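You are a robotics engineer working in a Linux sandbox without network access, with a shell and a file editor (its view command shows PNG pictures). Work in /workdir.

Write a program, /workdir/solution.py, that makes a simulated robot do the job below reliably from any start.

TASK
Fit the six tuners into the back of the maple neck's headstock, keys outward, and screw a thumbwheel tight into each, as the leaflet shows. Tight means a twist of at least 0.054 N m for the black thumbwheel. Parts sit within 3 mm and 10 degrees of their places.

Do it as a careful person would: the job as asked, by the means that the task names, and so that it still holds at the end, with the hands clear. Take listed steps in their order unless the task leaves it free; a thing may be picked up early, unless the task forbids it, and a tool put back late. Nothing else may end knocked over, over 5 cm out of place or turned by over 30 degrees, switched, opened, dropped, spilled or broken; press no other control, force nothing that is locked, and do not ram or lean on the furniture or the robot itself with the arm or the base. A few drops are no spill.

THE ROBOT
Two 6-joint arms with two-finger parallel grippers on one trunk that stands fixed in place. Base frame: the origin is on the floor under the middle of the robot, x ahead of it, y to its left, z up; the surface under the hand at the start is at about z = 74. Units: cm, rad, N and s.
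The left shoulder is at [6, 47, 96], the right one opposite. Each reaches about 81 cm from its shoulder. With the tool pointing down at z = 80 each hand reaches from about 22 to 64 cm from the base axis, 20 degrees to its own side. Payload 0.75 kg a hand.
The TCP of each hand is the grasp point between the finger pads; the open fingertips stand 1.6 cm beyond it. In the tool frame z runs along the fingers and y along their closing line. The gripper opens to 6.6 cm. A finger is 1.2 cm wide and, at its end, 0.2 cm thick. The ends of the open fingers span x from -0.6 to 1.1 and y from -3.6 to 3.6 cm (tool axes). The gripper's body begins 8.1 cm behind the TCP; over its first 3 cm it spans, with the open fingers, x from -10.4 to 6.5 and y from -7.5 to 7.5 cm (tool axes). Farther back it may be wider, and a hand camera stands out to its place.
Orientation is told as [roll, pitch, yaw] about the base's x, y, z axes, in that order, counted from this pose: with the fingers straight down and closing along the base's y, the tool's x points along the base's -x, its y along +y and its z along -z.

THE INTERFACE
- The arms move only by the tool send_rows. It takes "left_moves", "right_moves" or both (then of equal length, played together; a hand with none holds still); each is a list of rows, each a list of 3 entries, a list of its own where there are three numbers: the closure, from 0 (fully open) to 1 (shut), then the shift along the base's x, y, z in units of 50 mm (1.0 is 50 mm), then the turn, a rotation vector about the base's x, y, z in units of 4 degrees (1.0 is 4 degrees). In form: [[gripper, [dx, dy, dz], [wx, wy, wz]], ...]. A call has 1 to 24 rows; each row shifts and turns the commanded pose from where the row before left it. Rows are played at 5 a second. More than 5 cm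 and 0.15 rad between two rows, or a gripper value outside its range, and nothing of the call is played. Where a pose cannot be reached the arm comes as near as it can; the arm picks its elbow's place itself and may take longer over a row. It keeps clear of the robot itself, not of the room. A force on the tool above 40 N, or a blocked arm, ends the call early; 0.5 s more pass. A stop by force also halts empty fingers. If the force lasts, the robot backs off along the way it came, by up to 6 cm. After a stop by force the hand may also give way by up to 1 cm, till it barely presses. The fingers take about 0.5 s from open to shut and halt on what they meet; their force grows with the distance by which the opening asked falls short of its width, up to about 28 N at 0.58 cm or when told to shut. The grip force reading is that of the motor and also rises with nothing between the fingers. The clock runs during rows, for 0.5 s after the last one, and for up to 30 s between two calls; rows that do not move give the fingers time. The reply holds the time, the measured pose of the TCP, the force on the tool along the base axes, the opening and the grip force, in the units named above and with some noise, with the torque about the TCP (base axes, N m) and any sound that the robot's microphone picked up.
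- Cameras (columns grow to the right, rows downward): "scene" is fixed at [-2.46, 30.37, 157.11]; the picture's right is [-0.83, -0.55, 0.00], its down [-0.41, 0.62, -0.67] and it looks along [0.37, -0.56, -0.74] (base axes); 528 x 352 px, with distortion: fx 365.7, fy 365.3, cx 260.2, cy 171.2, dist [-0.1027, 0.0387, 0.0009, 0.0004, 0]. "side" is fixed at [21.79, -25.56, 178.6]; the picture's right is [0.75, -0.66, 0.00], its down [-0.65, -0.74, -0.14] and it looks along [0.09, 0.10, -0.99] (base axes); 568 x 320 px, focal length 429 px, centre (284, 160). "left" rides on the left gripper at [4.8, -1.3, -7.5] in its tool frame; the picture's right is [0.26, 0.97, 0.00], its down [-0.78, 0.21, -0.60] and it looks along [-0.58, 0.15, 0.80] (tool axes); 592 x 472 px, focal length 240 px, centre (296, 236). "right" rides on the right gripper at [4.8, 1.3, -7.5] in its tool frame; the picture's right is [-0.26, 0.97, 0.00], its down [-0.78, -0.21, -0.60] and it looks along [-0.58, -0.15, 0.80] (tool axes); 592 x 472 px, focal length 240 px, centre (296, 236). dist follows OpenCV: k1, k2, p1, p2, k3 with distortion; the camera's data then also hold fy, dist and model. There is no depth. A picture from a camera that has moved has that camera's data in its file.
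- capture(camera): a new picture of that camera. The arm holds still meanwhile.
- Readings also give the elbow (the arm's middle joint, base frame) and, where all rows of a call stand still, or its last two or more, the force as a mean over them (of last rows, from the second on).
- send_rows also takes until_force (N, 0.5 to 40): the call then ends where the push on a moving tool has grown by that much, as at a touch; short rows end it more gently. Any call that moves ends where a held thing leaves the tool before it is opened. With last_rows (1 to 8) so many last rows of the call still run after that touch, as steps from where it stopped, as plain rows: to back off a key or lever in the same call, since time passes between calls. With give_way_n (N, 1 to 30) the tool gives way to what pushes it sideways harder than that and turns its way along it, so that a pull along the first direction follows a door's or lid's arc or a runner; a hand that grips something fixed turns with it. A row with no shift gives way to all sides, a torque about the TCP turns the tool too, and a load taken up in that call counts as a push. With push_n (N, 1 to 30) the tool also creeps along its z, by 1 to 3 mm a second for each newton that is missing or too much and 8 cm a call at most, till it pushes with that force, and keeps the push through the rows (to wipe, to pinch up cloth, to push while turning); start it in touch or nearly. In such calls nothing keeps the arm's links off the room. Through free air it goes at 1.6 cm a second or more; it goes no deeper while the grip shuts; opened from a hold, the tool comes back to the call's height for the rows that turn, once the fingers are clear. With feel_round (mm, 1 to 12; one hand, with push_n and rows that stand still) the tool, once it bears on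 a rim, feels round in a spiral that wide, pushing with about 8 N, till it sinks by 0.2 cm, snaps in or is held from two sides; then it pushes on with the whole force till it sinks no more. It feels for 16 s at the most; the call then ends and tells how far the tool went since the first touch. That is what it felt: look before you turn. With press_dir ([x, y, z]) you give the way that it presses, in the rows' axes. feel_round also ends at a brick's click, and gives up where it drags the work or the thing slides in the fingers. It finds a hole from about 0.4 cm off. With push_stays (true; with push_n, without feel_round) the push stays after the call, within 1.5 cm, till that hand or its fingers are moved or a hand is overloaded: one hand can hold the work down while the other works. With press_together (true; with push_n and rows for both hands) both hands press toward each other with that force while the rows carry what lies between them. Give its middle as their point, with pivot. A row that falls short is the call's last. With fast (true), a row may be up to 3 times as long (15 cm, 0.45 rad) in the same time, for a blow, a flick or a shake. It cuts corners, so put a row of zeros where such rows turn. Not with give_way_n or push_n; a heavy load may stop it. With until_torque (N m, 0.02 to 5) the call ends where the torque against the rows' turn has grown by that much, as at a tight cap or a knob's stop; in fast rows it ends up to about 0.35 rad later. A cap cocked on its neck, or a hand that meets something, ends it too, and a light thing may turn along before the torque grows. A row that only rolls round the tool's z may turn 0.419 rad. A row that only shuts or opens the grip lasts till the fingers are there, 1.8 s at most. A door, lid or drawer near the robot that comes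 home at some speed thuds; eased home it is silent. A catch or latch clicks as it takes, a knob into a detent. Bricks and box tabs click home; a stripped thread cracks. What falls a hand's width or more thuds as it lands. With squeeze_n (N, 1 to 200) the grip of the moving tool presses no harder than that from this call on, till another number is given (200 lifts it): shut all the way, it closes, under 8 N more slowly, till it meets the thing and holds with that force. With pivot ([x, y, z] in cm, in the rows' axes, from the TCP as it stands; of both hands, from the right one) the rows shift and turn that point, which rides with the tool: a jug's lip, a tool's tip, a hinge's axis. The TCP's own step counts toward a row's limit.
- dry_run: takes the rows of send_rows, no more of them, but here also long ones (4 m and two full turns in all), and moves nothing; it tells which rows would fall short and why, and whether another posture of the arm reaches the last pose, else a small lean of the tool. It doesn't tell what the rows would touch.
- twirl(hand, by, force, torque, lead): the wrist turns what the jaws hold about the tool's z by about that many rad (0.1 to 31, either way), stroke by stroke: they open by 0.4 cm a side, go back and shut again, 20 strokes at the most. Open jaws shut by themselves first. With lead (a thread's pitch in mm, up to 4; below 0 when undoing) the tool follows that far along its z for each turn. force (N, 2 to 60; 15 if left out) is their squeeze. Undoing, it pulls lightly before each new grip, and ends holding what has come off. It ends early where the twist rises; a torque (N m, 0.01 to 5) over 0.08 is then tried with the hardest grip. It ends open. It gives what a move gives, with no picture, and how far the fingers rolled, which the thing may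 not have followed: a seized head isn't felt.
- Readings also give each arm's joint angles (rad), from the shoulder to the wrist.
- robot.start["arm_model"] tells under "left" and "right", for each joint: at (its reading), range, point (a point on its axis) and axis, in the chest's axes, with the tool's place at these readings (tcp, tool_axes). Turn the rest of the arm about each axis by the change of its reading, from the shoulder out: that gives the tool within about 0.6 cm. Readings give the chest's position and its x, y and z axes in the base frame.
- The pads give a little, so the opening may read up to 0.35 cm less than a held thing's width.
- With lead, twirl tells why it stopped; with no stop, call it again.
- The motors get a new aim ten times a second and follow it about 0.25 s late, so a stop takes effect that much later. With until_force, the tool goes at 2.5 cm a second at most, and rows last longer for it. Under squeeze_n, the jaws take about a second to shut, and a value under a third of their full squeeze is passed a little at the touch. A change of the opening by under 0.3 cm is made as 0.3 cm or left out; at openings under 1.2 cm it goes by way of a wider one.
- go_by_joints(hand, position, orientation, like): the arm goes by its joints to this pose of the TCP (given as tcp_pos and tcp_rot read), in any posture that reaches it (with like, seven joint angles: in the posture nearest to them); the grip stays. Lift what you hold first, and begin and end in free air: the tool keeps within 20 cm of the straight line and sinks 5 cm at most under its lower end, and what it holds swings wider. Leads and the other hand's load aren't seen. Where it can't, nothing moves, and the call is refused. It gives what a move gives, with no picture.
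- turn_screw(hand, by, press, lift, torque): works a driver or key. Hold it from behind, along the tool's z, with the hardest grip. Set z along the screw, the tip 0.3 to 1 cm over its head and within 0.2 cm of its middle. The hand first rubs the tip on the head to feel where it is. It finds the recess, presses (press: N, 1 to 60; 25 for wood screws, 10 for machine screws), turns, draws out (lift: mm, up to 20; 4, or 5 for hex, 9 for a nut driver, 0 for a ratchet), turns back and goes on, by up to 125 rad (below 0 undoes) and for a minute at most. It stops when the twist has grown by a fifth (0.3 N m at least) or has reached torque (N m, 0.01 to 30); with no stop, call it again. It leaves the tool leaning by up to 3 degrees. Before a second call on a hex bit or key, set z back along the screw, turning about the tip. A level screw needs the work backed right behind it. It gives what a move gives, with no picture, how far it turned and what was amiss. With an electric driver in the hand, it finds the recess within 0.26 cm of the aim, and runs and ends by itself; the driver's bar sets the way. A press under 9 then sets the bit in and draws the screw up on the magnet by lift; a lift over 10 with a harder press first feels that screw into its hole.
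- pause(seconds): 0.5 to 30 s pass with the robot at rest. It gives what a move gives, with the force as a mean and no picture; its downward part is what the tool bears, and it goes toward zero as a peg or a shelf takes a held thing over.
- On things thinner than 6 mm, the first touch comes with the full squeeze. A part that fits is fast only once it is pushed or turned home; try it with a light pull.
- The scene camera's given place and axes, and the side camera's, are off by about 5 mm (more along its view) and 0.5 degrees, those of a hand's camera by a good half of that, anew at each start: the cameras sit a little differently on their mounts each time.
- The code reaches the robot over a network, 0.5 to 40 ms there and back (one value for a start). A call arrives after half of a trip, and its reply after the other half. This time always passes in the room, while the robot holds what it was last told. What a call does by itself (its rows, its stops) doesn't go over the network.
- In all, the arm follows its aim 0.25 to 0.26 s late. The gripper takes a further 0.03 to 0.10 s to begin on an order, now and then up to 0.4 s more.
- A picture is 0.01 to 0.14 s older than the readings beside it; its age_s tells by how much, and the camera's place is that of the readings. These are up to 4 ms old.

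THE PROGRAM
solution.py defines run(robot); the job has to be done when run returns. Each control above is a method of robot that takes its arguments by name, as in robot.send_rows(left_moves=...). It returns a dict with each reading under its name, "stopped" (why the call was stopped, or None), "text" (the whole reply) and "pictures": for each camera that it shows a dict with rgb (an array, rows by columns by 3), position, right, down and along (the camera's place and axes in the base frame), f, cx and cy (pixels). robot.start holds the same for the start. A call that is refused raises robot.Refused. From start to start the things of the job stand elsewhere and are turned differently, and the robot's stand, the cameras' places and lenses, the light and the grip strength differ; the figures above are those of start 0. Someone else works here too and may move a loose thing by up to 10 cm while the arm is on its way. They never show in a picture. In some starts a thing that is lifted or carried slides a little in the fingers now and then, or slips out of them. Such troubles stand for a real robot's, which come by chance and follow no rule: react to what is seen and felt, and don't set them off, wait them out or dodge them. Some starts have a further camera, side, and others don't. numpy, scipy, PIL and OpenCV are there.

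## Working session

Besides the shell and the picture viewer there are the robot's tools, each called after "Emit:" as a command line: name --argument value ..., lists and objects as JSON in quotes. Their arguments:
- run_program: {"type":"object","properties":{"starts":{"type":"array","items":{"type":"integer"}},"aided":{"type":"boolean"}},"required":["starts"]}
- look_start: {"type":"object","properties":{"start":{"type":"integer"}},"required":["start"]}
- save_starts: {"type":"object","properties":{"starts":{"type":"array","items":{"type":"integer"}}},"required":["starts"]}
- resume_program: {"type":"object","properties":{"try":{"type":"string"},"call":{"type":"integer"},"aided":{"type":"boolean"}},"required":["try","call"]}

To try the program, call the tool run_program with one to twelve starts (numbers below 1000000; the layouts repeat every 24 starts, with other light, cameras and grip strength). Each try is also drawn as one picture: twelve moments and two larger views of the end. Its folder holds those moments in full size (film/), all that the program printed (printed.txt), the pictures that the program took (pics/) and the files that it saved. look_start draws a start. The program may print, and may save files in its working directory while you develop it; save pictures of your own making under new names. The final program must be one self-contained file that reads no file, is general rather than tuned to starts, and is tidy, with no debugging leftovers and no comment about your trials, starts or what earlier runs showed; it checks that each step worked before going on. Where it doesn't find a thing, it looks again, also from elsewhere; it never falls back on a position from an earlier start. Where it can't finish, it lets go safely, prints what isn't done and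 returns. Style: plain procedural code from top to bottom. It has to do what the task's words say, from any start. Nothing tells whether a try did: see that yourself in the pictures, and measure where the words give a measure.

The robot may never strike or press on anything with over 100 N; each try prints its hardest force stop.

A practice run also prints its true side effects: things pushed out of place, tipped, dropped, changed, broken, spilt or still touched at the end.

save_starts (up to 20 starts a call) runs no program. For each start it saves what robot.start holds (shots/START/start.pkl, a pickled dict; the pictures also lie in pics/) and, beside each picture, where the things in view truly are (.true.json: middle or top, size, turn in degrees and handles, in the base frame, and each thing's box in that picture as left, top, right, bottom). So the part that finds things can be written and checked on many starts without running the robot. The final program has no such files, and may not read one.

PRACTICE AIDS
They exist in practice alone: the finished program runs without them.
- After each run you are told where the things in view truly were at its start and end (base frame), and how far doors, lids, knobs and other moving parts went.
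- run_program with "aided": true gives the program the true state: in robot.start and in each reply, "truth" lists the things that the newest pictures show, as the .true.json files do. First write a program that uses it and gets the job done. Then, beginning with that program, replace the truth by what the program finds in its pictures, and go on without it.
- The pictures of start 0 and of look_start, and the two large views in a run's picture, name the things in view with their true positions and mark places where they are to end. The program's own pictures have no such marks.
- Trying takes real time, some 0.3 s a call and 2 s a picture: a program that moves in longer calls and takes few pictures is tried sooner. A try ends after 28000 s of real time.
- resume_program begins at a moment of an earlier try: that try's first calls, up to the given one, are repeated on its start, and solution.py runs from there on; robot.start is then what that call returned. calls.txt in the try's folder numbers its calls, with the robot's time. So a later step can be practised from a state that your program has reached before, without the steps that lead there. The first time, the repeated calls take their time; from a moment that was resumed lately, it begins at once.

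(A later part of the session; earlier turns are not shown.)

```bash
cd /workdir; cat src/f_plan.py src/g_look.py
```

```text
# ---------------------------------------------------------------- choosing grips

def wheel_grips():
    """Ways to hold a thumbwheel, as (middle of the fingertips, approach, closing line, width, cost)."""
    options = [([0.33, 0, 0.47], [-1, 0, 0], [0, 0, 1], 0.66, 2)]
    for degrees in range(0, 181, 5):
        s, c = np.sin(np.radians(degrees)), np.cos(np.radians(degrees))
        height = min(0.47 - 0.55 * c + 0.2 * s * c, 0.62 - 0.47 * s if degrees > 100 else 1)
        options.append(([-0.45 * s, 0, height], [-s, 0, -c], [0, 1, 0], 1.8, 0))
    return options


def tuner_grips():
    """The same for a tuner: by the box's face or corner, end to end, by the drum, key, bushing or post."""
    options = []

    def add(skew, tips, approach, closing, width, cost):
        rot = about_z(-np.radians(skew))
        options.append((rot @ tips, rot @ approach, rot @ closing, width, cost))

    for degrees in range(-135, 136, 5):
        s, c = np.sin(np.radians(degrees)), np.cos(np.radians(degrees))
        height = 0.18 + 0.47 * abs(s) + 0.4 * max(-c, 0)
        if -65 <= degrees <= 60:
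            add(0, [-0.19, 0.15 - 0.6 * s, height], [0, -s, -c], [1, 0, 0], 2.24, 0)
        add(0, [-0.3 - 0.55 * s, 1.48, height], [-s, 0, -c], [0, 1, 0], 4.8, 1.5)
        if 30 <= degrees <= 65:
            add(-23, [-0.7, 1.635, height], [-s, 0, -c], [0, 1, 0], 5.15, 4)
        for skew, depth in ((-8, 0.3), (0, 0.42), (10, 0.45), (20, 0.42)) if degrees >= 20 else ():
            add(skew, [0.47 * abs(c) - depth, 0, height], [-s, 0, -c], [0, 1, 0], 1.85, 8 - 10 * depth + 0.1 * abs(skew))
        if abs(degrees) <= 120 and degrees % 10 == 0:
            add(0, [-0.93 - 0.4 * s, 3.1 - 0.4 * c, 0.48], [-s, -c, 0], [0, 0, 1], 0.68, 0.7)
        for skew in range(-33, 30, 12) if degrees >= 80 and degrees % 10 == 0 else ():
            add(skew, [-0.4 * s, 0, -1.75 - 0.4 * c], [-s, 0, -c], [0, 1, 0], 0.5, 2)
            add(skew + 180, [-0.4 * s, 0, -1.85 - 0.4 * c], [-s, 0, -c], [0, 1, 0], 0.5, 2)
            if degrees >= 90:
                add(skew, [-0.4 * s, 0, -0.9 - 0.6 * c], [-s, 0, -c], [0, 1, 0], 0.92, 2.5)
    for degrees in (30, 40, 45, 50, 55, 57.5, 60, 62.5):
        s, c = np.sin(np.radians(degrees)), np.cos(np.radians(degrees))
        for skew in (-20, -27, -35):
            for depth, rise_ in ((0.8, 0), (0.8, 0.3), (0.55, 0.3)):
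                add(skew, [-0.26, depth, 0.18 + 0.47 * s + rise_], [0, s, -c], [1, 0, 0], 2.38, 8 - 5 * depth + 3 * rise_)
    return options


def all_grips(kind):
    """The hand's poses in a part's frame, with the camera on either side."""
    mirror = np.array([1, -1 if kind == "bass" else 1, 1])
    grips = []
    for tips, approach, closing, width, cost in wheel_grips() if kind == "wheel" else tuner_grips():
        z = mirror * approach
        for y in (mirror * closing, -mirror * closing):
            grips.append(SimpleNamespace(point=mirror * tips - 0.4 * z, rot=np.transpose([np.cross(y, z), y, z]),
                                         width=width, cost=cost))
    return grips


GRIPS = {kind: all_grips(kind) for kind in KINDS}


def hand_at(part, hold):
    return part.point + part.rot @ hold.point, part.rot @ hold.rot


def pose_costs(arm, prisms, points, rots, openings):
    """How awkward each pose of the hand is: by lean, reach and clearance. Infinite where it won't do."""
    costs = np.full(len(points), np.inf)
    lean, askew = np.degrees(np.arccos(np.clip(-rots[:, 2, 2], -1, 1))), np.abs(rots[:, 2, 1])
    tried = np.nonzero((lean < MOST_LEAN) & (askew < 0.6))[0]
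    if len(tried):
        spare = np.min([room(arm, points[tried] + height * UP, rots[tried]) for height in (0, 2, 4)], axis=0)
        q = inverse(arm, points[tried], rots[tried])[0]
        above = inverse(arm, points[tried] * [1, 1, 0] + (FACE_Z + 7) * UP, rots[tried], q[:, 3])[0]
        smooth = (q[:, 4] * above[:, 4] > 0) & (np.abs(q[:, 3] - above[:, 3]) < 0.8)
        wrist = 0.15 * (q[:, 3] ** 2 + q[:, 5] ** 2) + 2 * (q[:, 4] < 0)
        costs[tried] = np.where((spare > -0.15) & smooth, 4 * np.exp(-np.maximum(spare, -1) / 1.2) + wrist, np.inf)
        costs[tried] += 20 * np.maximum(0.1 - spare, 0)
    costs += (lean / 60) ** 2 + 0.1 * np.maximum(lean - 55, 0) + 20 * np.maximum(askew - 0.4, 0)
    costs += 2 * np.maximum(rots[:, 2, 0], 0)
    tried = np.nonzero(np.isfinite(costs))[0]
    padding = np.float32(0.1 + 0.035 * np.linalg.norm(HAND_POINTS, axis=1))
    for first in range(0, len(tried), 200):
        some = tried[first:first + 200]
        hand = HAND_POINTS + (openings[some, None] / 2 * HAND_SIDES)[..., None] * [0, 1, 0]
        hand = np.float32(points[some, None] + hand @ rots[some].transpose(0, 2, 1))
        near = prisms[beside(prisms, points[some]).min(0) < 18]
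        above = hand[..., 2:] - np.float32(near[:, -1])
        aside = beside(near, hand)
        gaps = np.hypot(np.maximum(aside, 0), np.maximum(above, 0)) + np.minimum(np.maximum(aside, above), 0)
        gaps = (gaps - padding[:, None]).min(1)
        costs[some] += np.where(gaps.min(1) > -0.35, 1.5 * np.exp(-np.maximum(gaps, -1) / 0.3).sum(1), np.inf)
        costs[some] += 25 * np.maximum(-0.1 - gaps.min(1), 0)
    return costs


def hold_costs(arm, prisms, parts, holds, gap):
    """The costs of the hand at each part (rows) in each grip (columns), open by a gap."""
    rots = np.array([part.rot for part in parts])[:, None]
    points = np.array([part.point for part in parts])[:, None] + (rots @ np.array([hold.point for hold in holds])[..., None])[..., 0]
    rots = rots @ np.array([hold.rot for hold in holds])
    openings = np.tile([hold.width + gap for hold in holds], len(parts))
    return pose_costs(arm, prisms, points.reshape(-1, 3), rots.reshape(-1, 3, 3), openings).reshape(len(parts), -1)


def alike(part):
    """The poses in which a part fills the same room."""
    return [new_part(part.kind, part.point, part.rot @ about_z(angle), part.sunk)
            for angle in np.radians(np.arange(0, 360, 10) if part.kind == "wheel" else [0])]


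def free_spots(bench, prisms):
    """Five roomy places on the mat, not far from the headstock."""
    points = bench_grid(bench.head, TABLE_Z)[24::6, 80:-40:6].reshape(-1, 3)
    points = points[points[:, 0] < bench.head.point[0]]
    worth = np.minimum(beside(prisms[1:], points).min(1), 6) - 0.05 * np.linalg.norm(points - bench.head.point, axis=1)
    spots = []
    for _ in range(5):
        spots.append(points[worth.argmax()])
        worth[np.linalg.norm(points - spots[-1], axis=1) < 5] = -99
    return spots


def stopovers(bench, kind, prisms):
    """Poses on free patches of the mat, where a part can be laid down and taken anew."""
    poses = []
    for spot in free_spots(bench, prisms):
        for up in STOPOVER_RESTS[kind]:
            lying = resting(kind, up, TABLE_Z)
            shape = np.vstack(PIECES[kind]) @ lying.rot.T
            for rot in (about_z(yaw) for yaw in np.radians(np.arange(0, 360, 15))):
                point = lying.point + (spot - rot @ (shape.min(0) + shape.max(0)) / 2) * [1, 1, 0]
                if beside(prisms[1:], point + shape[::9] @ rot.T).min() > 0.8:
                    poses.append(new_part(kind, point, rot @ lying.rot))
    return poses


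def choose(arm, bench, kind, prisms, holds, so_far, goals):
    """The grip and the pose to take a part to next: a goal or, where that is too awkward, a stopover.

    Returns the grip's index and the pose, or None.
    """
    costs = hold_costs(arm, prisms, goals, holds, RELEASE_GAP) + so_far
    costs += [[20 * (beside(prisms[prisms[:, -1] > goal.point[2] + 0.4], goal.point).min() < 1.2 and kind != "wheel")]
              for goal in goals]
    targets = list(goals)
    stops = stopovers(bench, kind, prisms) if costs.min() > STOPOVER_COST + 4 else []
    if stops:
        finish = hold_costs(arm, prisms, goals, GRIPS[kind], RELEASE_GAP).min(0) + [hold.cost for hold in GRIPS[kind]]
        ending = [hold for hold, cost in zip(GRIPS[kind], finish) if np.isfinite(cost)]
        usable = np.nonzero(np.isfinite(so_far))[0]
        if ending and len(usable):
            retake = (hold_costs(arm, prisms, stops, ending, TAKE_GAP) + finish[np.isfinite(finish)]).min(1)
            more = np.full((len(stops), len(holds)), np.inf)
            more[:, usable] = hold_costs(arm, prisms, stops, [holds[k] for k in usable], RELEASE_GAP)
            costs, targets = np.vstack([costs, more + so_far + retake[:, None] + STOPOVER_COST]), targets + stops
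    row, column = np.unravel_index(costs.argmin(), costs.shape)
    return (column, targets[row], costs.min()) if np.isfinite(costs.min()) else None


def plan_take(arm, bench, part, goals):
    """The part's pose (one of those alike) and the grip in which to take it; None if there is none."""
    prisms, poses, holds = obstacles(bench, part), alike(part), GRIPS[part.kind]
    costs = hold_costs(arm, prisms, poses, holds, TAKE_GAP) + [hold.cost for hold in holds]
    costs += bench.luck.uniform(0, 2 * np.clip(bench.setbacks - 2, 0, 4), costs.shape)
    choice = choose(arm, bench, part.kind, prisms, holds, costs.min(0), goals)
    return choice and (poses[costs[:, choice[0]].argmin()], holds[choice[0]], choice[1], choice[2])


def plan_push(arm, bench, part):
    """How shut fingers can best push a hemmed-in part to more room: their first place, their way and their axes."""
    others, middle = obstacles(bench, part), middle_of(part)
    shape = part.point + np.vstack(PIECES[part.kind]) @ part.rot.T
    walls, level = others[others[:, -1] > shape[:, 2].min() + 0.5], shape[:, 2].min()
    rots = np.array([leaning(heading, lean) for heading in range(-90, 151, 30) for lean in (0, 15, 30, 45)])
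    options = []
    for axes in map(about_z, np.radians(np.arange(0, 360, 15))):
        local, way = (shape - middle) @ axes, PUSH_LENGTH * axes[:, 0]
        start = np.r_[middle[:2], level + 1] + (local[np.abs(local[:, 1]) < 0.8, 0].min() - 1) * axes[:, 0]
        gaps = [beside(walls, shape[::5] + share * way).min() for share in (0, 0.25, 0.5, 0.8)]
        if min(gaps) > min(gaps[0], 0.5) - 0.3:
            costs = sum(pose_costs(arm, prisms, np.tile(start + share * way, (len(rots), 1)), rots, np.zeros(len(rots)))
                        for share, prisms in ((0, obstacles(bench)), (0.5, others), (1, others)))
            options.append((costs.min() - 4 * min(gaps[-1], 3), start, way, rots[costs.argmin()]))
    cost, *push = min(options, key=lambda option: option[0], default=[np.inf])
    return push if np.isfinite(cost) else None


def tuner_seat(bench, hole):
    seat = new_part(KINDS[hole // 3], bench.head.point + bench.head.rot @ POST_HOLES[hole],
                    bench.head.rot @ about_z(-np.pi / 2), sunk=True)
    seat.hole = hole
    return seat


def wheel_seats(bench, hole):
    """The poses of a thumbwheel just entered in a tuner."""
    seats = alike(new_part("wheel", [*bench.tuners[hole].point[:2], FACE_Z + WHEEL_ENTERED], np.eye(3), sunk=True))
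    for seat in seats:
        seat.hole = hole
    return seats




# ---------------------------------------------------------------- looking about

def find_headstock(arm):
    """Search the bench for the headstock, and calibrate the arm on it. None if it isn't seen."""
    for x, y in [(x, y) for y in (-8, -22, 4, -36) for x in (52, 63, 42)]:
        view = look_at(arm, np.array([x, y, FACE_Z]), 20)
        if arm.mount is arm.given_mount:
            calibrate_mount(arm, [view])
            place_view(arm, view)
        sighting = camera_over_headstock(view)
        if sighting is None:
            continue
        middle = np.r_[(view.position - view.axes @ sighting[1].T @ sighting[0])[:2], FACE_Z]
        views = [view] + [look_at(arm, middle, distance, swing, lean) for swing, lean, distance in CALIBRATION_VIEWS]
        sightings = [(view, sighting) for view, sighting in zip(views, map(camera_over_headstock, views)) if sighting]
        if len(sightings) > 3:
            return calibrate(arm, sightings)
    return None


def survey(arm, bench):
    """Look over the mat for the blocks and the loose parts; after the first time from other sides, and past the neck."""
    swing, columns = (0, 25, -25)[bench.surveys % 3], (4, -10, -25)[bench.surveys == 0:]
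    bench.surveys += 1
    views = [look_at(arm, np.r_[bench.head.point[:2] + [x, y], TABLE_Z], 27, swing, 8)
             for k, y in enumerate((14, 4, -6, -17, -29, -42)) for x in columns[::(-1) ** k]]
    bench.blocks, bench.loose = find_blocks(views, bench.head), []
    note_parts(views, bench)


def look_round(arm, target):
    """Close views of a place from three sides, the nearest side first."""
    order = 1 if (arm.point - target) @ about_z(np.radians(bearing(arm, target)))[:, 1] + arm.q[3] < 0 else -1
    return [look_at(arm, target, distance, swing, lean) for swing, lean, distance in CLOSE_VIEWS[::order]]


def inspect(arm, bench, part):
    """Look closely at a loose part and its neighbours. Returns it as now seen, or None if it is gone."""
    spot = middle_of(part)
    views = look_round(arm, spot)
    seen = identify(views, spot, guesses_on(level_under(bench, spot, 0.2), ["wheel"] if part.kind == "wheel" else KINDS[:2]))
    others = [other for other in bench.loose if other is not part]
    for other in others:
        if sum(sees(view, middle_of(other)[None])[0] for view in views) > 1:
            again = fit_part(other, views)
            if belief(again) > 0.75:
                other.point, other.rot = again.point, again.rot
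    if belief(seen) < 0.66:
        bench.loose = others
        return None
    seen = fit_part(seen, views)
    bench.loose = [other for other in others if not overlap(other, seen)] + [seen]
    note_parts(views, bench)
    return seen


def track_neck(bench, views):
    """Follow the neck, which may slide along its cradle, by its holes or by the tuners in it."""
    seats = [tuner_seat(bench, hole) for hole in range(6) if bench.tuners[hole]]

    def refit(slide, some):
        return [fit_part(new_part(seat.kind, seat.point + slide * bench.head.rot[:, 1], seat.rot, True), views)
                for seat in some]

    if seats:
        slide = 0
        if np.median([tuner.score for tuner in refit(0, seats)]) < 0.5:
            slide = max(np.arange(-2, 2.1, 0.4), key=lambda slide: sum(tuner.score for tuner in refit(slide, seats)))
        shifts = [tuner.point - seat.point for tuner, seat in zip(refit(slide, seats), seats) if tuner.score > 0.45]
    else:
        shifts = [view.position - bench.head.rot @ sighting[0] - bench.head.point
                  for view, sighting in zip(views, map(camera_over_headstock, views)) if sighting]
    shift = np.median(shifts, axis=0) * [1, 1, 0] if shifts else np.zeros(3)
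    if np.linalg.norm(shift) > 0.12:
        for thing in [bench.head] + fitted_parts(bench):
            thing.point = thing.point + shift


def is_seated(seat, tuner):
    off, askew = tuner.point - seat.point, np.degrees(turn_vector(tuner.rot @ seat.rot.T))
    return (tuner.score > 0.42 and np.linalg.norm(off[:2]) < 0.45 and abs(off[2]) < 0.2
            and np.linalg.norm(askew[:2]) < 6 and abs(askew[2]) < 9)


def wheel_on(tuner, views):
    """The thumbwheel that stands in a tuner, or None."""
    guesses = [new_part("wheel", tuner.point + height * UP, np.eye(3), True) for height in (1.4, 1.7, 2.0)]
    wheel = max((fit_part(guess, views, (0.15, 0.15, 0.3, 0.05, 0.05, 0.05)) for guess in guesses), key=belief)
    off = wheel.point - tuner.point
    return wheel if wheel.score > 0.6 and np.linalg.norm(off[:2]) < 0.25 and 1.2 < off[2] < 2.05 else None


def review(arm, bench, hole):
    """Look closely at a hole of the headstock, and note what is in it and what lies about."""
    views = look_round(arm, bench.head.point + bench.head.rot @ POST_HOLES[hole] * 0.7 + UP)
    track_neck(bench, views)
    seat = tuner_seat(bench, hole)
    tuner = fit_part(seat, views)
    wheel = bench.tuners[hole] and wheel_on(tuner, views)
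    if wheel is None and (not is_seated(seat, tuner) or tuner.score < 0.6):
        tuner = max(tuner, identify(views, middle_of(seat), guesses_on(FACE_Z, [seat.kind])), key=belief)
    seated = wheel is not None or is_seated(seat, tuner)
    bench.tuners[hole], bench.wheels[hole] = tuner if seated else None, wheel
    if wheel is None:
        bench.turns[hole] = 0
    bench.loose = [part for part in bench.loose if not overlap(part, seat)]
    if not seated and belief(tuner) > 0.56 and not any(overlap(tuner, part) for part in fitted_parts(bench)):
        bench.loose.append(tuner)
    note_parts(views, bench)
```

```bash
cd /workdir; cat src/h_work.py src/z_dev.py src/x3.py
```

```text
# ---------------------------------------------------------------- handling parts

def held_part(arm):
    rot = arm.rot @ arm.held.rot.T
    return new_part(arm.held.kind, arm.point - rot @ arm.held.point, rot)


def check_hold(arm):
    """Look how the part really sits between the fingers. False if it isn't there."""
    view = snap(arm)
    if abs(arm.opening - arm.held.width) > 0.35:
        return False
    part, fits = held_part(arm), []
    for x, z, pivot in [(0, 0, 0)] + [(x, z, pivot) for x in (-0.4, 0, 0.4) for z in (0, 0.4) for pivot in (-0.3, 0, 0.3)]:
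        swing = turn(pivot * arm.rot[:, 1])
        guess = new_part(part.kind, arm.point + arm.rot @ [x, 0, z] + swing @ (part.point - arm.point), swing @ part.rot)
        fits.append(fit_part(guess, [view], (0.25, 0.08, 0.25, 0.05, 0.15, 0.08), arm.rot))
        fits[-1].score -= 0.05 * np.linalg.norm([x, z, pivot])
        if fits[0].score > 0.75:
            break
    best = max(fits, key=lambda fit: fit.score)
    if best.score > 0.4:
        arm.held.point, arm.held.rot = (view.point - best.point) @ best.rot, best.rot.T @ view.rot
    return True


def still_there(part, view):
    return fit_part(part, [view], (0.1, 0.1, 0.1, 0.05, 0.05, 0.05)).score > 0.3


def take(arm, bench, part, pose, hold):
    """Pick up a part, standing in a pose, with a grip. False if that didn't work."""
    point, rot = hand_at(pose, hold)
    if not travel(arm, point + 3 * UP, rot, hold.width + TAKE_GAP) or not still_there(pose, snap(arm)):
        return False
    if not (move_to(arm, point + 1.2 * UP, rot, 0.1, 0.4) and move_to(arm, point, rot)):
        rise(arm, 2)
        return False
    grip(arm, 0, squeeze_n=SQUEEZE[part.kind])
    if abs(arm.opening - hold.width) > 0.3:
        grip(arm, hold.width + TAKE_GAP)
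        rise(arm, 2)
        return False
    slip = (arm.point - point) @ rot * [1, 0, 1]
    arm.held = SimpleNamespace(kind=part.kind, point=hold.point + hold.rot @ slip, rot=hold.rot, width=hold.width)
    height = 3.3 if part.sunk and part.kind != "wheel" else 1.5
    rise(arm, height)
    if arm.point[2] < point[2] + height - 1 and abs(arm.opening - hold.width) < 0.35:
        let_go(arm)
        return False
    bench.loose = [other for other in bench.loose if other is not part]
    if part.sunk and part.kind != "wheel" and part.rot[2, 2] > 0.995 and abs(part.point[2] - BLOCKS[0][1]) < 0.25:
        bench.berths.append(new_part(part.kind, part.point, about_z(turn_vector(part.rot)[2]), sunk=True))
    return True


def let_go(arm):
    relax(arm)
    grip(arm, arm.held.width + RELEASE_GAP)
    arm.held = None
    rise(arm, 2)


def heights_over(target):
    """The heights at which a part pauses on its way down: a tuner's post enters first, then its bushing."""
    return (3.3, 2.95, 1.25) if target.sunk and target.kind != "wheel" else (1.4, 0.85)


def free_place(arm, bench):
    """The held part as it is, on a free patch of the mat."""
    part = held_part(arm)
    lowest = min((np.vstack(PIECES[part.kind]) @ part.rot[2]).min(),
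                 arm.point[2] - part.point[2] + (HAND_POINTS @ arm.rot[2]).min() - 0.2)
    places = [new_part(part.kind, spot - lowest * UP, about_z(yaw) @ part.rot)
              for spot in free_spots(bench, obstacles(bench)) for yaw in np.radians(np.arange(0, 360, 30))]
    return max(places, key=lambda place: min(room(arm, *hand_at(place, arm.held)), 3))


def carry(arm, bench, goals, target):
    """Bring the held part over a target, or over another if it has shifted too much in the fingers.

    Returns the pose that it is over, or None if the part is lost.
    """
    prisms = obstacles(bench)

    def cost():
        return min(hold_costs(arm, prisms, [target], [arm.held], RELEASE_GAP)[0, 0], 99)

    bearable = min(cost(), 30) + 5
    for _ in range(4):
        if not check_hold(arm):
            return None
        if cost() > bearable:
            choice = choose(arm, bench, arm.held.kind, prisms, [arm.held], np.zeros(1), goals)
            target = choice[1] if choice else free_place(arm, bench)
            bearable = cost() + 5
        point, rot = hand_at(target, arm.held)
        point = point + heights_over(target)[0] * UP
        if np.linalg.norm(point - arm.point) < 1 and np.linalg.norm(turn_vector(rot @ arm.rot.T)) < 0.15:
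            break
        travel(arm, point, rot)
    return target


def feel_for_hole(arm):
    play(arm, [arm.aim] * 10, push_n=3, feel_round=2.5, press_dir=[0, 0, -1])
    arm.aim, arm.way, arm.doubt = arm.q, np.zeros(6), 1


def insert(arm, seat):
    """Lower the held part into its seat, feeling for the hole. False if it hasn't so much as entered."""
    point, rot = hand_at(seat, arm.held)
    heights = heights_over(seat)
    if not move_to(arm, point + heights[1] * UP, rot, 0.06, 0.2):
        return False
    if seat.kind == "wheel":
        glide(arm, point - 0.5 * UP, rot)
    else:
        move_to(arm, point + heights[2] * UP, rot, 0.08, 0.25)
    for twist in (0, 0, 0.07, -0.07):
        off = arm.point - point
        if off[2] < 0.2 or np.linalg.norm(off[:2]) > 0.8 or abs(arm.opening - arm.held.width) > 0.2:
            break
        if twist and off[2] < 0.6:
            glide(arm, *hand_at(new_part(seat.kind, seat.point - 0.4 * UP, about_z(twist) @ seat.rot), arm.held))
        else:
            feel_for_hole(arm)
    off = arm.point - point
    return np.linalg.norm(off[:2]) < 0.7 and -0.4 < off[2] < (0.3 if seat.kind == "wheel" else 1.5)


def lay_down(arm, bench, place):
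    point, rot = hand_at(place, arm.held)
    if np.linalg.norm(point - arm.point) > 3:
        travel(arm, point + 1.4 * UP, rot)
    if move_to(arm, point + 0.6 * UP, rot, 0.3, 0.3):
        glide(arm, point - 0.2 * UP, rot, 0.3)
    part = held_part(arm)
    part.score = 1
    bench.loose.append(part)
    let_go(arm)


def pick_part(arm, bench, goals):
    """The loose part to take toward one of the goals: one on the headstock, or else the easiest."""
    options = []
    for part in bench.loose:
        in_berth = part.sunk and goals[0].hole is None
        plan = part.kind == goals[0].kind and not in_berth and plan_take(arm, bench, part, goals)
        if plan:
            options.append((plan[3] + 20 * (part.point[2] < FACE_Z - 0.3) + 100 * max(0.72 - belief(part), 0), part))
    return min(options, key=lambda option: option[0])[1] if options else None


def next_move(arm, bench, hole):
    """The part to take for a hole, or None, and the goals to take it toward.

    A tuner that can't get to its hole from where it lies goes by way of a hole in its block.
    """
    if bench.tuners[hole]:
        choices = [wheel_seats(bench, hole)]
    else:
        seats = [tuner_seat(bench, other) for other in ORDER if other // 3 == hole // 3 and not bench.tuners[other]]
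        choices = [seats[:1], [berth for berth in bench.berths if berth.kind == seats[0].kind], seats[1:]]
    for goals in filter(None, choices):
        part = pick_part(arm, bench, goals)
        if part:
            return part, goals
    return max((part for part in bench.loose if part.kind == choices[0][0].kind), key=belief, default=None), choices[0]


def put_in(arm, bench, goals, target):
    """Set the held part in at a target, or lay it down there, and see what has come of it."""
    for _ in range(2):
        over = carry(arm, bench, goals, target)
        if over is None:
            arm.held = None
            if target.hole is not None and np.linalg.norm(arm.point - target.point) < 6:
                review(arm, bench, target.hole)
            return survey(arm, bench)
        target = over
        if not target.sunk:
            return lay_down(arm, bench, target)
        if insert(arm, target):
            let_go(arm)
            break
        rise(arm, max(target.point[2] + heights_over(target)[0] - held_part(arm).point[2], 0.5))
    else:
        lay_down(arm, bench, free_place(arm, bench))
    if target.hole is None:
        bench.berths = [berth for berth in bench.berths if berth is not target]
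        inspect(arm, bench, target)
    else:
        review(arm, bench, target.hole)


def push_clear(arm, bench, part):
    push = plan_push(arm, bench, part)
    if push:
        start, way, rot = push
        if travel(arm, start + 3 * UP, rot, 0) and move_to(arm, start, rot, 0.15, 0.2) and glide(arm, start + way, rot, 0.3):
            part.point = part.point + 0.85 * way
        rise(arm, 3)


def bring(arm, bench, hole):
    """Take the next part for a hole one step on its way."""
    known, goals = next_move(arm, bench, hole)
    part = known and inspect(arm, bench, known)
    if part is None:
        if known is None or belief(known) > 0.75:
            survey(arm, bench)
    elif part.kind == known.kind:
        plan = plan_take(arm, bench, part, goals)
        if plan and take(arm, bench, part, *plan[:2]):
            put_in(arm, bench, goals, plan[2])
        elif not part.sunk and (not plan or bench.setbacks % 4 == 3):
            push_clear(arm, bench, part)


# ---------------------------------------------------------------- screwing

def turning_pose(middle, hold, heading):
    return hand_at(new_part("wheel", middle, about_z(np.radians(heading + 180))), hold)


def plan_strokes(arm, bench, hole):
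    """The grip that gives the longest stroke for the least lean, and the headings that the stroke runs through."""
    middle = tuner_seat(bench, hole).point + WHEEL_HOME * UP
    headings = bearing(arm, middle) + np.arange(90, -91, -5)
    poses = [new_part("wheel", middle, about_z(np.radians(heading + 180))) for heading in headings]
    holds = [hold for hold in GRIPS["wheel"] if hold.rot[0, 0] > 0.3 and hold.width > 1]
    costs = hold_costs(arm, obstacles(bench, bench.tuners[hole], bench.wheels[hole]), poses, holds, STROKE_GAP)
    options = []
    for hold, column in zip(holds, costs.T):
        for first in range(len(headings)):
            for last in range(first + 2, min(first + 27, len(headings))):
                worth = (last - first) / (2 + column[first:last + 1].max()) / (1.3 - hold.rot[0, 2])
                options.append((worth, hold, headings[first:last + 1]))
    worth, hold, headings = max(options, key=lambda option: option[0])
    return (hold, headings) if worth > 0 else None


def stroke(arm, middle, hold, headings):
    """Turn a thumbwheel clockwise once through the headings, pressing a little, and swing back over it.

    Returns by how many turns the fingers went round with it, 0 if they didn't get hold of it.
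    """
    point, rot = turning_pose(middle, hold, headings[0])
    if arm.doubt >= 1 or np.linalg.norm(point - arm.point) > 3:
        travel(arm, point + 1.2 * UP, rot, hold.width + STROKE_GAP)
    turned = 0
    if settle(arm, point + 1.2 * UP, rot, 0.25, 0.5) and move_to(arm, point, rot, 0.15, 0.22):
        grip(arm, 0, squeeze_n=SQUEEZE["wheel"])
        if abs(arm.opening - hold.width) < 0.15:
            before = arm.rot
            poses = [turning_pose(middle - 0.8 * UP, hold, heading) for heading in headings[1:]]
            if play(arm, led(arm, joint_path(arm, poses, arm.q[3]))) and abs(arm.opening - hold.width) < 0.15:
                turned = -turn_vector(arm.rot @ before.T)[2] / (2 * np.pi)
        grip(arm, hold.width + STROKE_GAP)
    if turned:
        back = [(0.6, headings[-1])] + [(1.2, heading) for heading in np.r_[headings[:0:-2], headings[0]]]
        poses = [turning_pose(middle + lift * UP, hold, heading) for lift, heading in back]
        play(arm, led(arm, joint_path(arm, poses, arm.q[3])))
    else:
        rise(arm, 2)
    return turned


def tighten(arm, bench, hole):
    """Screw a thumbwheel to near its stop or, from there, on past it; and see that it has gone down."""
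    if bench.turns[hole] == 0:
        bench.entered[hole] = bench.wheels[hole].point[2]
    plan = plan_strokes(arm, bench, hole)
    middle = np.r_[bench.tuners[hole].point[:2], FACE_Z + WHEEL_HOME + 0.1]
    goal = NEAR_STOP if bench.turns[hole] < NEAR_STOP else PAST_STOP
    while plan and bench.turns[hole] < goal:
        turned = stroke(arm, middle, *plan)
        if turned < 0.01:
            break
        bench.turns[hole] += turned
    review(arm, bench, hole)
    down = max(bench.entered[hole] - 0.1, FACE_Z + WHEEL_HOME + 0.08)
    if bench.turns[hole] >= PAST_STOP and bench.wheels[hole].point[2] > down:
        bench.turns[hole] = 0


# ---------------------------------------------------------------- the job

def new_bench(head):
    """What is known of the work. Berths are the holes in the block that tuners have come out of."""
    return SimpleNamespace(head=head, blocks=[], loose=[], berths=[], tuners=[None] * 6, wheels=[None] * 6,
                           turns=[0] * 6, entered=[0] * 6, surveys=0, setbacks=0, luck=np.random.default_rng(0))


def open_holes(bench):
    """The holes that lack a tuner, then those that lack a tight thumbwheel, in the leaflet's order."""
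    return ([hole for hole in ORDER if bench.tuners[hole] is None]
            + [hole for hole in ORDER if bench.turns[hole] < PAST_STOP])


def next_step(arm, bench):
    hole = open_holes(bench)[0]
    if bench.wheels[hole]:
        tighten(arm, bench, hole)
    else:
        bring(arm, bench, hole)
    if not open_holes(bench):
        for hole in ORDER:
            review(arm, bench, hole)


def work(arm, bench):
    """Go on step by step till all is done, or many steps in a row have brought nothing."""
    best = 0
    while open_holes(bench) and bench.setbacks < MOST_SETBACKS:
        next_step(arm, bench)
        progress = len(fitted_parts(bench)) + sum(bench.turns)
        bench.setbacks = 0 if progress > best else bench.setbacks + 1
        best = max(best, progress)


def report(bench):
    for hole in ORDER:
        place = f"{('far', 'near')[hole // 3]} side, hole {hole % 3 + 1} from the nut"
        if bench.tuners[hole] is None:
            print(f"Not done: no tuner in the {place}.")
        elif bench.turns[hole] < PAST_STOP:
            print(f"Not done: no tight thumbwheel in the {place}.")


def run(robot):
    arm = take_arm(robot)
    home = arm.point, arm.rot
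    head = find_headstock(arm)
    if head is None:
        print("Not done: the headstock was not found.")
    else:
        bench = new_bench(head)
        survey(arm, bench)
        work(arm, bench)
        report(bench)
    travel(arm, *home, FULL_OPENING)


# ---- dev
import pickle,time,base64,zlib
np.set_printoptions(precision=2,suppress=True,linewidth=200)
_print=print;OUT=open('out.txt','w')
def print(*a,**k): _print(*a,file=OUT,flush=True)
LOG=[];TAG=[''];G=SimpleNamespace(arm=None,bench=None,d=np.zeros(3),n=0)
_snap=snap;_play=play
class Proxy:
    def __init__(s,r): s.r=r;s.start=r.start;s.Refused=r.Refused;s.truth=r.start.get('truth') or []
    def __getattr__(s,k):
        f=getattr(s.r,k)
        def call(**a):
            c=f(**a);G.n+=1;s.truth=c.get('truth') or []
            if k=='capture': s.raw=c['pictures'][a['camera']]
            return c
        return call
def state(arm): return pickle.loads(pickle.dumps({k:v for k,v in vars(arm).items() if k not in('robot','reading')}))
def bstate():
    if G.bench is None: return None
    def cl(x):
        if isinstance(x,list): return [cl(y) for y in x]
        if isinstance(x,SimpleNamespace): return SimpleNamespace(**{k:cl(v) for k,v in vars(x).items() if k!='views'})
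        return x.copy() if isinstance(x,np.ndarray) else x
    return cl(G.bench)
def snap(arm):
    v=_snap(arm);d={k:x for k,x in vars(v).items() if k not in('rgb','tone','free','corners')}
    pic=dict(arm.robot.raw);pic['rgb']=cv2.imencode('.png',pic['rgb'])[1]
    LOG.append(dict(kind='pic',tag=TAG[0],view=d,pic=pic,truth=arm.robot.truth,arm=state(arm),t=arm.reading['time'],n=G.n,bench=bstate()));return v
def play(arm,aims,opening=None,**o):
    r=_play(arm,aims,opening,**o)
    x=[l for l in arm.reading['text'].split('\n') if not l.startswith(('left','right','chest','time'))]
    if x and 'push_n' not in o: print('!!',G.n,TAG[0],arm.reading['time'],x)
    LOG.append(dict(kind='go',tag=TAG[0],arm=state(arm),t=arm.reading['time'],n=G.n,truth=arm.robot.truth,rd={k:v for k,v in arm.reading.items() if k.startswith('right')}));return r
def dump(): pickle.dump(LOG,open('log.pkl','wb'))
def desc(R): return f"h{np.degrees(np.arctan2(R[1,2],R[0,2])):.0f} l{np.degrees(np.arccos(-R[2,2])):.0f}{' flip' if R[2,0]>.05 else ''} s{np.degrees(np.arcsin(R[2,1])):.0f}"
def centre(p): return p.point+(p.rot@[-.4,1.45*(1 if p.kind=='treble' else -1),-.6] if p.kind!='wheel' else 0)
def tr(p):
    T=[t for t in G.arm.robot.truth if t['name'].startswith({'wheel':'black'}.get(p.kind,p.kind))]
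    if not T: return ''
    t=min(T,key=lambda t:np.linalg.norm(t['centre']-centre(p)+G.d));return f" |true{np.array(t['centre'])+G.d-centre(p)} y{t['yaw']:.0f} t{t['tilt']}"
def pd(p,t=True):
    if p is None: return 'None'
    return f"{p.kind[0]}{'*' if p.sunk else ''}{p.point} y{np.degrees(np.arctan2(p.rot[1,0],p.rot[0,0])):.0f} t{np.degrees(np.arccos(np.clip(p.rot[2,2],-1,1))):.0f} s{p.score:.2f}"+(f" hole{p.hole}" if p.hole is not None else '')+(tr(p) if t else '')
def wrap(name,show,tag=True):
    if name not in globals(): return
    f=globals()[name]
    def g(*a,**k):
        old=TAG[0]
        if tag: TAG[0]=name
        t=time.process_time();r=f(*a,**k);TAG[0]=old
        s=show(r,*a)
        if s is not None: print(f"[{G.n} {G.arm.reading['time']:.0f}s c{time.process_time()-t:.0f}] {name}: {s}",flush=True)
        return r
    globals()[name]=g
def sh_head(r,arm):
    n=[t for t in arm.robot.start.get('truth') or [] if 'neck' in t['name']]
    if n and r: G.d=np.r_[r.point[:2]-np.array(n[0]['centre'][:2])-[0,24.2],0]
    return r and f"{r.point} yaw {np.degrees(turn_vector(r.rot)[2]):.1f} d{G.d} err{arm.joint_error*1000}"
def sh_hold(r,arm):
    p=held_part(arm);return f"{r} open{arm.opening} at{(p.point-arm.point)@arm.rot} hold{arm.held.point} z{arm.held.rot[:,2]} {pd(p)}"
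wrap('find_headstock',sh_head)
wrap('survey',lambda r,arm,b:f"{[x[[0,1,6]].round(1).tolist() for x in b.blocks]}"+''.join('\n     '+pd(p) for p in b.loose))
wrap('inspect',lambda r,arm,b,p:f"{pd(r)} n={len(b.loose)}")
wrap('take',lambda r,arm,b,p,pose,hold:f"{r} w{hold.width} {desc(hand_at(pose,hold)[1])} open{arm.opening} "+(pd(held_part(arm)) if arm.held else ''))
wrap('still_there',lambda r,p,v:(lambda s:f"{r} {s:.2f}" if s<.6 else None)(fit_part(p,[v],(0.1, 0.1, 0.1, 0.05, 0.05, 0.05)).score),False)
wrap('check_hold',sh_hold)
wrap('carry',lambda r,arm,*a:pd(r,False)+' '+desc(arm.rot))
wrap('feel_for_hole',lambda r,arm:f"{pd(held_part(arm))}")
wrap('move_to',lambda r,arm,p,*a:None if r else f'FAILED off{arm.point-p}',False)
wrap('lay_down',lambda r,arm,b,p:pd(b.loose[-1]))
wrap('insert',lambda r,arm,t:f"{r} off{held_part(arm).point-t.point} {pd(held_part(arm))}")
wrap('plan_push',lambda r,*a:r and f'{r[0]} {r[1]} {desc(r[2])}' or 'NONE')
wrap('let_go',lambda r,*a:None)
wrap('stroke',lambda r,*a:None if r else 'FAILED')
wrap('tighten',lambda r,*a:None)
wrap('plan_strokes',lambda r,*a:r and f"l{np.degrees(np.arccos(-r[0].rot[2,2])):.0f} {r[1][[0,-1]]}" or 'NONE')
wrap('review',lambda r,arm,b,h:f"{h} head{b.head.point[:2]} true{[(np.array(t['centre'])+G.d+[0,24.2,1])[:2] for t in arm.robot.truth if 'neck' in t['name']][:1]} n={len(b.loose)} {pd(b.tuners[h])}"+(f"\n        {pd(b.wheels[h])}" if b.wheels[h] else ''))
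def mark(r,arm,b,*a):
    LOG.append(dict(kind='mark',n=G.n,arm=state(arm),bench=bstate(),d=G.d));return f"MARK {''.join(str(sum(bool(x[h]) for x in(b.tuners,b.wheels,[t>=PAST_STOP for t in b.turns]))) for h in range(6))} turns{np.round(b.turns,1)}"
wrap('next_step',mark)
def resume(robot,blob):
    e=pickle.loads(zlib.decompress(base64.b64decode(blob)));G.n=e['n'];G.d=e['d']
    arm=SimpleNamespace(robot=robot,**e['arm']);arm.reading=robot.start;note_reading(arm,robot.start);G.arm=arm;G.bench=e['bench'];return arm,e['bench']
def begin(robot):
    arm=G.arm=take_arm(robot)
    head=find_headstock(arm)
    bench=G.bench=new_bench(head)
    survey(arm,bench);print(mark(0,arm,bench),G.n);return arm,bench
MOST_SETBACKS=globals().get('MS',8)
def run(robot):
    robot=Proxy(robot)
    try:
        arm,bench=resume(robot,BLOB) if 'BLOB' in globals() else begin(robot)
        work(arm,bench)
        travel(arm,np.array([44,-38,103.]),TOOL_DOWN,FULL_OPENING)
        _print('END',mark(0,arm,bench),arm.reading['time'])
    finally: dump()
```

```bash
cd /workdir; cat src/e_find.py; cat t42.py
```

```text
# ---------------------------------------------------------------- finding parts in pictures

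EYES = Rotation.random(400, random_state=0).apply(UP)
OUTLINES = {}


def rough_outlines(part):
    """Outlines of 48 points each, as seen from all of the directions in EYES."""
    if (part.kind, part.sunk) not in OUTLINES:
        rings = [np.hstack(outline(shown_pieces(part), 20 * eye, 0.08)) for eye in EYES]
        OUTLINES[part.kind, part.sunk] = np.array(
            [ring[np.linspace(0, len(ring) - 1, 48).astype(int)] for ring in rings])
    return OUTLINES[part.kind, part.sunk]


def sees(view, points):
    near = np.linalg.norm(points - view.position, axis=-1) < 36
    return near & (sample(view.free, project(view, points)) > 0.9)


def edge_patch(view, middle):
    """For 16 directions, where near a place an edge has a calm background beyond it; 10 px a cm."""
    axes = across(middle - view.position)
    grid = np.dstack(np.meshgrid(*2 * [np.arange(-140, 140) / 20 + 0.025]))
    pixels = project(view, middle + grid @ axes[:, :2].T)
    tone = cv2.resize(sample(view.tone, pixels), (140, 140), interpolation=cv2.INTER_AREA)
    free = sample(view.free, pixels[::2, ::2]) > 0.9
    dx, dy = cv2.Sobel(tone, -1, 1, 0) / 8, cv2.Sobel(tone, -1, 0, 1) / 8
    xx, xy, yy = (dx * dx).sum(2), (dx * dy).sum(2), (dy * dy).sum(2)
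    busy = cv2.blur(np.sqrt(xx + yy), (3, 3))
    maps = []
    for angle in np.arange(16) * np.pi / 8:
        c, s = float(np.cos(angle)), float(np.sin(angle))
        square = np.maximum(c * c * xx + 2 * c * s * xy + s * s * yy, 0)
        beyond = cv2.warpAffine(busy, np.array([[1, 0, -3.5 * c], [0, 1, -3.5 * s]]), (140, 140), borderValue=1)
        edge = np.sqrt(square) / (np.sqrt(square) + 0.07 + 1.5 * beyond) * (square / (xx + yy + 1e-9)) ** 4
        edge = cv2.GaussianBlur(cv2.dilate(edge * free, np.ones((3, 3), np.uint8)), (0, 0), 0.8)
        maps.append(np.where(free, edge, 0.25))
    return axes, np.float32(maps)


def search(views, spot, guesses, span):
    """Slide and turn each guess about a spot to where it fits roughly best; the best come first."""
    steps = np.arange(-span, span + 0.01, 0.25)
    shifts = np.array([[x, y, 0] for x in steps for y in steps])
    patches = [(view, *edge_patch(view, spot)) for view in views]
    found = []
    for guess in guesses:
        round_part = guess.kind == "wheel" and abs(guess.rot[2, 2]) > 0.99
        rots = np.array([about_z(yaw) @ guess.rot for yaw in np.radians(np.arange(1 if round_part else 36) * 10)])
        origins = np.c_[spot[:2] - (rots @ [0, 0, 0.45])[:, :2], np.full(len(rots), guess.point[2])]
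        score = 0
        for view, axes, maps in patches:
            rings = rough_outlines(guess)[((view.position - spot) @ rots @ EYES.T).argmax(1)]
            local = (rings[..., :3] @ rots.transpose(0, 2, 1) + origins[:, None] - view.position) @ axes
            normals = rings[..., 3:] @ rots.transpose(0, 2, 1) @ axes
            pixels = local[..., :2] / local[..., 2:] * np.linalg.norm(spot - view.position) * 10 + 69.5
            way = np.round(np.arctan2(normals[..., 1], normals[..., 0]) * 8 / np.pi) % 16
            index = (way * 140 * 140 + pixels.round() @ [1, 140]).astype(np.int32)
            moves = ((shifts @ axes[:, :2] * 10).round() @ [1, 140]).astype(np.int32)
            score = score + maps.take(index[..., None] + moves, mode="clip").mean(1) / len(views)
        k, j = np.unravel_index(score.argmax(), score.shape)
        found.append(new_part(guess.kind, origins[k] + shifts[j], rots[k], guess.sunk, score[k, j]))
    return sorted(found, key=lambda part: -part.score)


def nearest_edges(view, points, normals, reach):
    """How far along each normal a likely outline lies within reach, how likely it is, and if it shows."""
    slant = np.linalg.norm(project(view, points + 0.01 * normals) - project(view, points), axis=1) / 0.01 + 1e-3
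    count = int(reach * np.median(slant) / 0.5) + 2
    steps = np.arange(-count - 4, count + 10) * 0.5 / slant[:, None]
    line = project(view, points[:, None] + steps[..., None] * normals[:, None])
    steep = 2 * np.linalg.norm(ndimage.gaussian_filter1d(sample(view.tone, line), 1, axis=1, order=1), axis=2)
    beyond = np.roll(ndimage.uniform_filter1d(steep, 5, axis=1), -7, axis=1)
    likely = steep / (steep + 0.04 + 1.5 * beyond) * (steep == ndimage.maximum_filter1d(steep, 5, axis=1))
    near = (likely * np.exp(-(steps / (reach + 0.5 / slant[:, None])) ** 2))[:, 4:-9]
    rows, best = np.arange(len(points)), near.argmax(1) + 4
    a, b, c = (steep[rows, best + k] for k in (-1, 0, 1))
    offset = steps[rows, best] + np.clip(0.5 * (a - c) / np.minimum(a - 2 * b + c, -1e-6), -1, 1) * 0.5 / slant
    return offset, likely[rows, best], (sample(view.free, line[:, count + 2:count + 9:3]) > 0.9).all(1)


def fit_part(part, views, slack=(0.5, 0.5, 0.2, 0.1, 0.1, 0.2), axes=np.eye(3)):
    """Move a part till its outline lies on the views' edges.

    Slack is how far it may shift along and turn about the axes. The score is the share
    of the outline that edges bear out, less something for the slack used.
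    """
    point, rot, change = part.point, part.rot, np.zeros(6)
    hold = (0.15 / np.array(slack)) ** 2
    for reach in (0.35, 0.25, 0.18, 0.12, 0.1):
        rows, offsets, weights = [], [], []
        for view in views:
            points, normals = outline(shown_pieces(part), (view.position - point) @ rot,
                                      0.1 if part.kind == "wheel" else 0.14)
            points, normals = points @ rot.T, normals @ rot.T
            offset, likely, shows = nearest_edges(view, point + points, normals, reach)
            rows.append(np.c_[normals @ axes, np.cross(points, normals) @ axes][shows])
            offsets.append(offset[shows])
            weights.append(np.clip((likely[shows] - 0.2) / 0.35, 0, 1))
        rows, offsets, weights = np.vstack(rows), np.concatenate(offsets), np.concatenate(weights)
        step = np.zeros(6)
        for _ in range(4):
            weight = weights / (1 + ((offsets - rows @ step) / (0.5 * reach)) ** 2) ** 2
            step = np.linalg.solve(rows.T * weight @ rows + np.diag(hold), rows.T * weight @ offsets - hold * change)
        point, rot, change = point + axes @ step[:3], turn(axes @ step[3:]) @ rot, change + step
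    score = (weights * np.exp(-((offsets - rows @ step) / 0.1) ** 2)).sum() / max(len(weights), 20)
    return new_part(part.kind, point, rot, part.sunk, score - 0.02 * np.linalg.norm(change / slack))


def cornerness(view):
    if view.corners is None:
        gray = view.tone.mean(2)
        dx, dy = cv2.Sobel(gray, -1, 1, 0) / 8, cv2.Sobel(gray, -1, 0, 1) / 8
        a, b, c = (cv2.GaussianBlur(product, (0, 0), 4) for product in (dx * dx, dx * dy, dy * dy))
        view.corners = np.sqrt(np.maximum((a + c) / 2 - np.hypot((a - c) / 2, b), 0))
    return view.corners


def mean_over(views, images, points):
    """The mean of the views' images at points, and the number of views that see each."""
    seen = np.array([sees(view, points) for view in views])
    values = np.array([sample(image, project(view, points)) for view, image in zip(views, images)])
    return (values * seen).sum(0) / np.maximum(seen.sum(0), 1), seen.sum(0)


def busy_spots(views, points):
    """Those of a grid of points at which all views show fine detail, and how much."""
    mean, count = mean_over(views, [np.log(cornerness(view) + 0.005) for view in views], points)
    detail = ndimage.gaussian_filter(np.exp(mean) * (count > 1), 1.5)
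    peaks = (detail == ndimage.maximum_filter(detail, 7)) & (detail > 0.018)
    return list(zip(points[peaks], detail[peaks]))


def woodiness(view):
    """1 where a pixel has the warm colour of wood, -1 where it has the mat's green, else nearly 0."""
    red, green, blue = np.log(view.rgb + 8).transpose(2, 0, 1)
    mat = (green - red > 0.15) & (view.free > 0)
    wood = red - blue > 0.5 + (np.median((red - blue)[mat]) if mat.any() else 0)
    return np.float32(np.where(wood, 1, np.where(mat, -1, -0.3)))


# ---------------------------------------------------------------- the bench

def prism(middle, top, half=(0, 0), yaw=0.0, radius=0.0):
    """An upright obstacle: a rectangle, widened by a radius, up to a height."""
    return np.array([middle[0], middle[1], yaw, half[0], half[1], radius, top])


def beside(prisms, points):
    """The level distances from points (..., 3) to the prisms' sides, as (..., prisms)."""
    x, y, yaw, half_x, half_y, radius, _ = np.float32(prisms).T
    dx, dy = points[..., :1] - x, points[..., 1:2] - y
    u = np.abs(dx * np.cos(yaw) + dy * np.sin(yaw)) - half_x
    v = np.abs(dy * np.cos(yaw) - dx * np.sin(yaw)) - half_y
    return np.hypot(np.maximum(u, 0), np.maximum(v, 0)) + np.minimum(np.maximum(u, v), 0) - radius


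def bench_grid(head, z):
    x, y = np.meshgrid(np.arange(-29.5, 11, 0.25), np.arange(-58, 21, 0.25), indexing="ij")
    return np.dstack([x + head.point[0], y + head.point[1], np.full(x.shape, z)])


def fixed_prisms(head):
    """What stands fixed round the headstock, and the robot's stand."""
    yaw = turn_vector(head.rot)[2]
    return [prism(head.point + head.rot @ [x, y, 0], top, half, yaw)
            for (x, y), half, top in FIXTURES] + [prism((0, 0), STAND_Z, (STAND_X, 99))]


def match_block(points, votes, half):
    """The place and yaw at which a rectangle matches a grid of votes best."""
    cells = np.dstack(np.meshgrid(*2 * [np.arange(-11, 11.1, 0.25)], indexing="ij"))
    options = []
    for yaw in np.radians(np.arange(0, 180, 2)):
        gap = beside([prism((0, 0), 0, half, yaw)], cells)[..., 0]
        pattern = np.clip(-gap / 0.2, -1, 1) * np.clip(2 - np.abs(gap) * 1.5, 0.2 * (gap < 0), 1)
        match = cv2.filter2D(np.float32(votes), -1, pattern / np.abs(pattern).sum(), borderType=cv2.BORDER_CONSTANT)
        middle = points.reshape(-1, 3)[match.argmax()]
        options.append((match.max(), prism(middle, middle[2], half, yaw)))
    return max(options, key=lambda option: option[0])


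def find_blocks(views, head):
    """The two wooden blocks that the parts came in, as prisms."""
    images, options = [woodiness(view) for view in views], []
    grids = [bench_grid(head, top) for _, top in BLOCKS]
    votes = [mean_over(views, images, points)[0] for points in grids]
    for order in ((0, 1), (1, 0)):
        total, blocks = 0, []
        for k in order:
            free = beside(blocks + fixed_prisms(head)[1:], grids[k]).min(-1) > 0.5
            match, block = match_block(grids[k], votes[k] * free, BLOCKS[k][0])
            total, blocks = total + match, blocks + [block] * int(match > 0.3)
        options.append((total, blocks))
    return max(options, key=lambda option: option[0])[1]


def guesses_on(level, kinds):
    """The ways in which parts can lie on a level, or stand in a hole there."""
    guesses = [resting(kind, up, level) for kind in kinds for up in RESTS[kind]]
    if level > TABLE_Z:
        guesses += [new_part(kind, [0, 0, level], np.eye(3), sunk=True) for kind in kinds]
        guesses += [new_part(kind, [0, 0, level + height], turn([tilt * (1 if kind == "bass" else -1), 0, 0]), True)
                    for kind in kinds if kind != "wheel" for height, tilt in TUNER_HUNG]
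    return guesses


def belief(part):
    """A fit's score, weighed: chrome outlines score lower, and wheels mostly stand upright."""
    return part.score + (0.12 if part.kind != "wheel" else 0.04 * (part.rot[2, 2] > 0.95))


def identify(views, spot, guesses, span=1.25):
    """The guess that the views bear out best near a spot."""
    views = sorted((view for view in views if sees(view, spot[None])[0]),
                   key=lambda view: np.linalg.norm(view.position - spot))[:4]
    if len(views) < 2:
        return new_part("wheel", spot, np.eye(3))
    rough = search(views, spot, guesses, span)
    tried = [part for part in rough if part.kind == "wheel"][:5] + [part for part in rough if part.kind != "wheel"][:5]
    return max((fit_part(part, views) for part in tried if part.score > 0.25), key=belief, default=rough[0])


def part_prisms(part):
    prisms = []
    for piece in shown_pieces(part):
        points = part.point + piece @ part.rot.T
        middle, size, angle = cv2.minAreaRect(np.float32(points[:, :2]))
        radius = min(size) * (0.2 if len(piece) > 100 else 0.45)
        prisms.append(prism(middle, points[:, 2].max(), np.divide(size, 2) - radius, np.radians(angle), radius))
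    return prisms


def overlap(part, other):
    middles = np.array([part.point + part.rot @ piece.mean(0) for piece in shown_pieces(part)[:2]])
    return beside(part_prisms(other), middles).min() < 0.35


def find_parts(views, bench):
    """The tuners and thumbwheels, not yet known, that the views show on the mat, the blocks and the headstock."""
    fixed, known, found = fixed_prisms(bench.head), bench.loose + fitted_parts(bench), []
    taken = fixed[2:] + [one for part in known for one in part_prisms(part)]
    kinds = [kind for kind in KINDS if still_loose(bench, kind)]
    for support in fixed[:2] + bench.blocks:
        for spot, detail in busy_spots(views, bench_grid(bench.head, support[-1] + 1)):
            level = level_under(bench, spot, 0.5 if support[-1] > TABLE_Z else 0.2)
            if kinds and level == support[-1] and beside([support], spot) < 0.5 and beside(taken, spot).min() > 0.3:
                found.append(identify(views, spot, guesses_on(level, kinds if detail > 0.05 else ["wheel"])))
    parts = []
    for part in sorted(found, key=belief, reverse=True):
        if belief(part) > 0.56 and not any(overlap(part, other) for other in parts + known):
            parts.append(part)
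    return parts


def note_parts(views, bench):
    """Add what the views show to the loose parts, and forget doubtful ones beyond the number that there are."""
    parts, bench.loose = sorted(bench.loose + find_parts(views, bench), key=belief, reverse=True), []
    for kind in KINDS:
        count = still_loose(bench, kind)
        bench.loose += [part for k, part in enumerate(part for part in parts if part.kind == kind)
                        if k < count or (count and belief(part) > 0.7)]


def still_loose(bench, kind):
    return COUNTS[kind] - sum(part.kind == kind for part in fitted_parts(bench))


def level_under(bench, point, margin=0):
    """The top of what a part would rest on there."""
    supports = np.array(fixed_prisms(bench.head)[:2] + bench.blocks)
    return supports[beside(supports, point) < margin, -1].max()


def fitted_parts(bench):
    return [part for part in bench.tuners + bench.wheels if part is not None]


def obstacles(bench, *but):
    parts = [part for part in bench.loose + fitted_parts(bench) if not any(part is other for other in but)]
    return np.array(fixed_prisms(bench.head) + bench.blocks + [one for part in parts for one in part_prisms(part)])


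from off import *
L=load(sys.argv[1]);a,b=int(sys.argv[2]),int(sys.argv[3]);prev=None
for e in L:
    if e['kind']=='go' and a<=e['n']<=b:
        A=mkarm(e);s=''
        if A.held is not None:
            p=held_part(A);c=p.point+(p.rot@[-.4,1.45*(1 if p.kind=='treble' else -1),-.6] if p.kind!='wheel' else 0);last=c
            s=f"part{p.point.round(2)} r{np.degrees(turn_vector(p.rot@about_z(np.pi/2))).round(0)}"
        else: c=A.point
        t=min(e['truth'],key=lambda t:np.linalg.norm(t['centre']-c))
        print(e['n'],e['tag'][:5],s or A.point.round(2),'dq',((A.q-prev.q)*1000).round() if prev else '','lead',((A.aim-A.q-softness(A.q)[0])*1000).round(),'o',A.opening,t['centre'],t['yaw'],t['tilt']);prev=A
```

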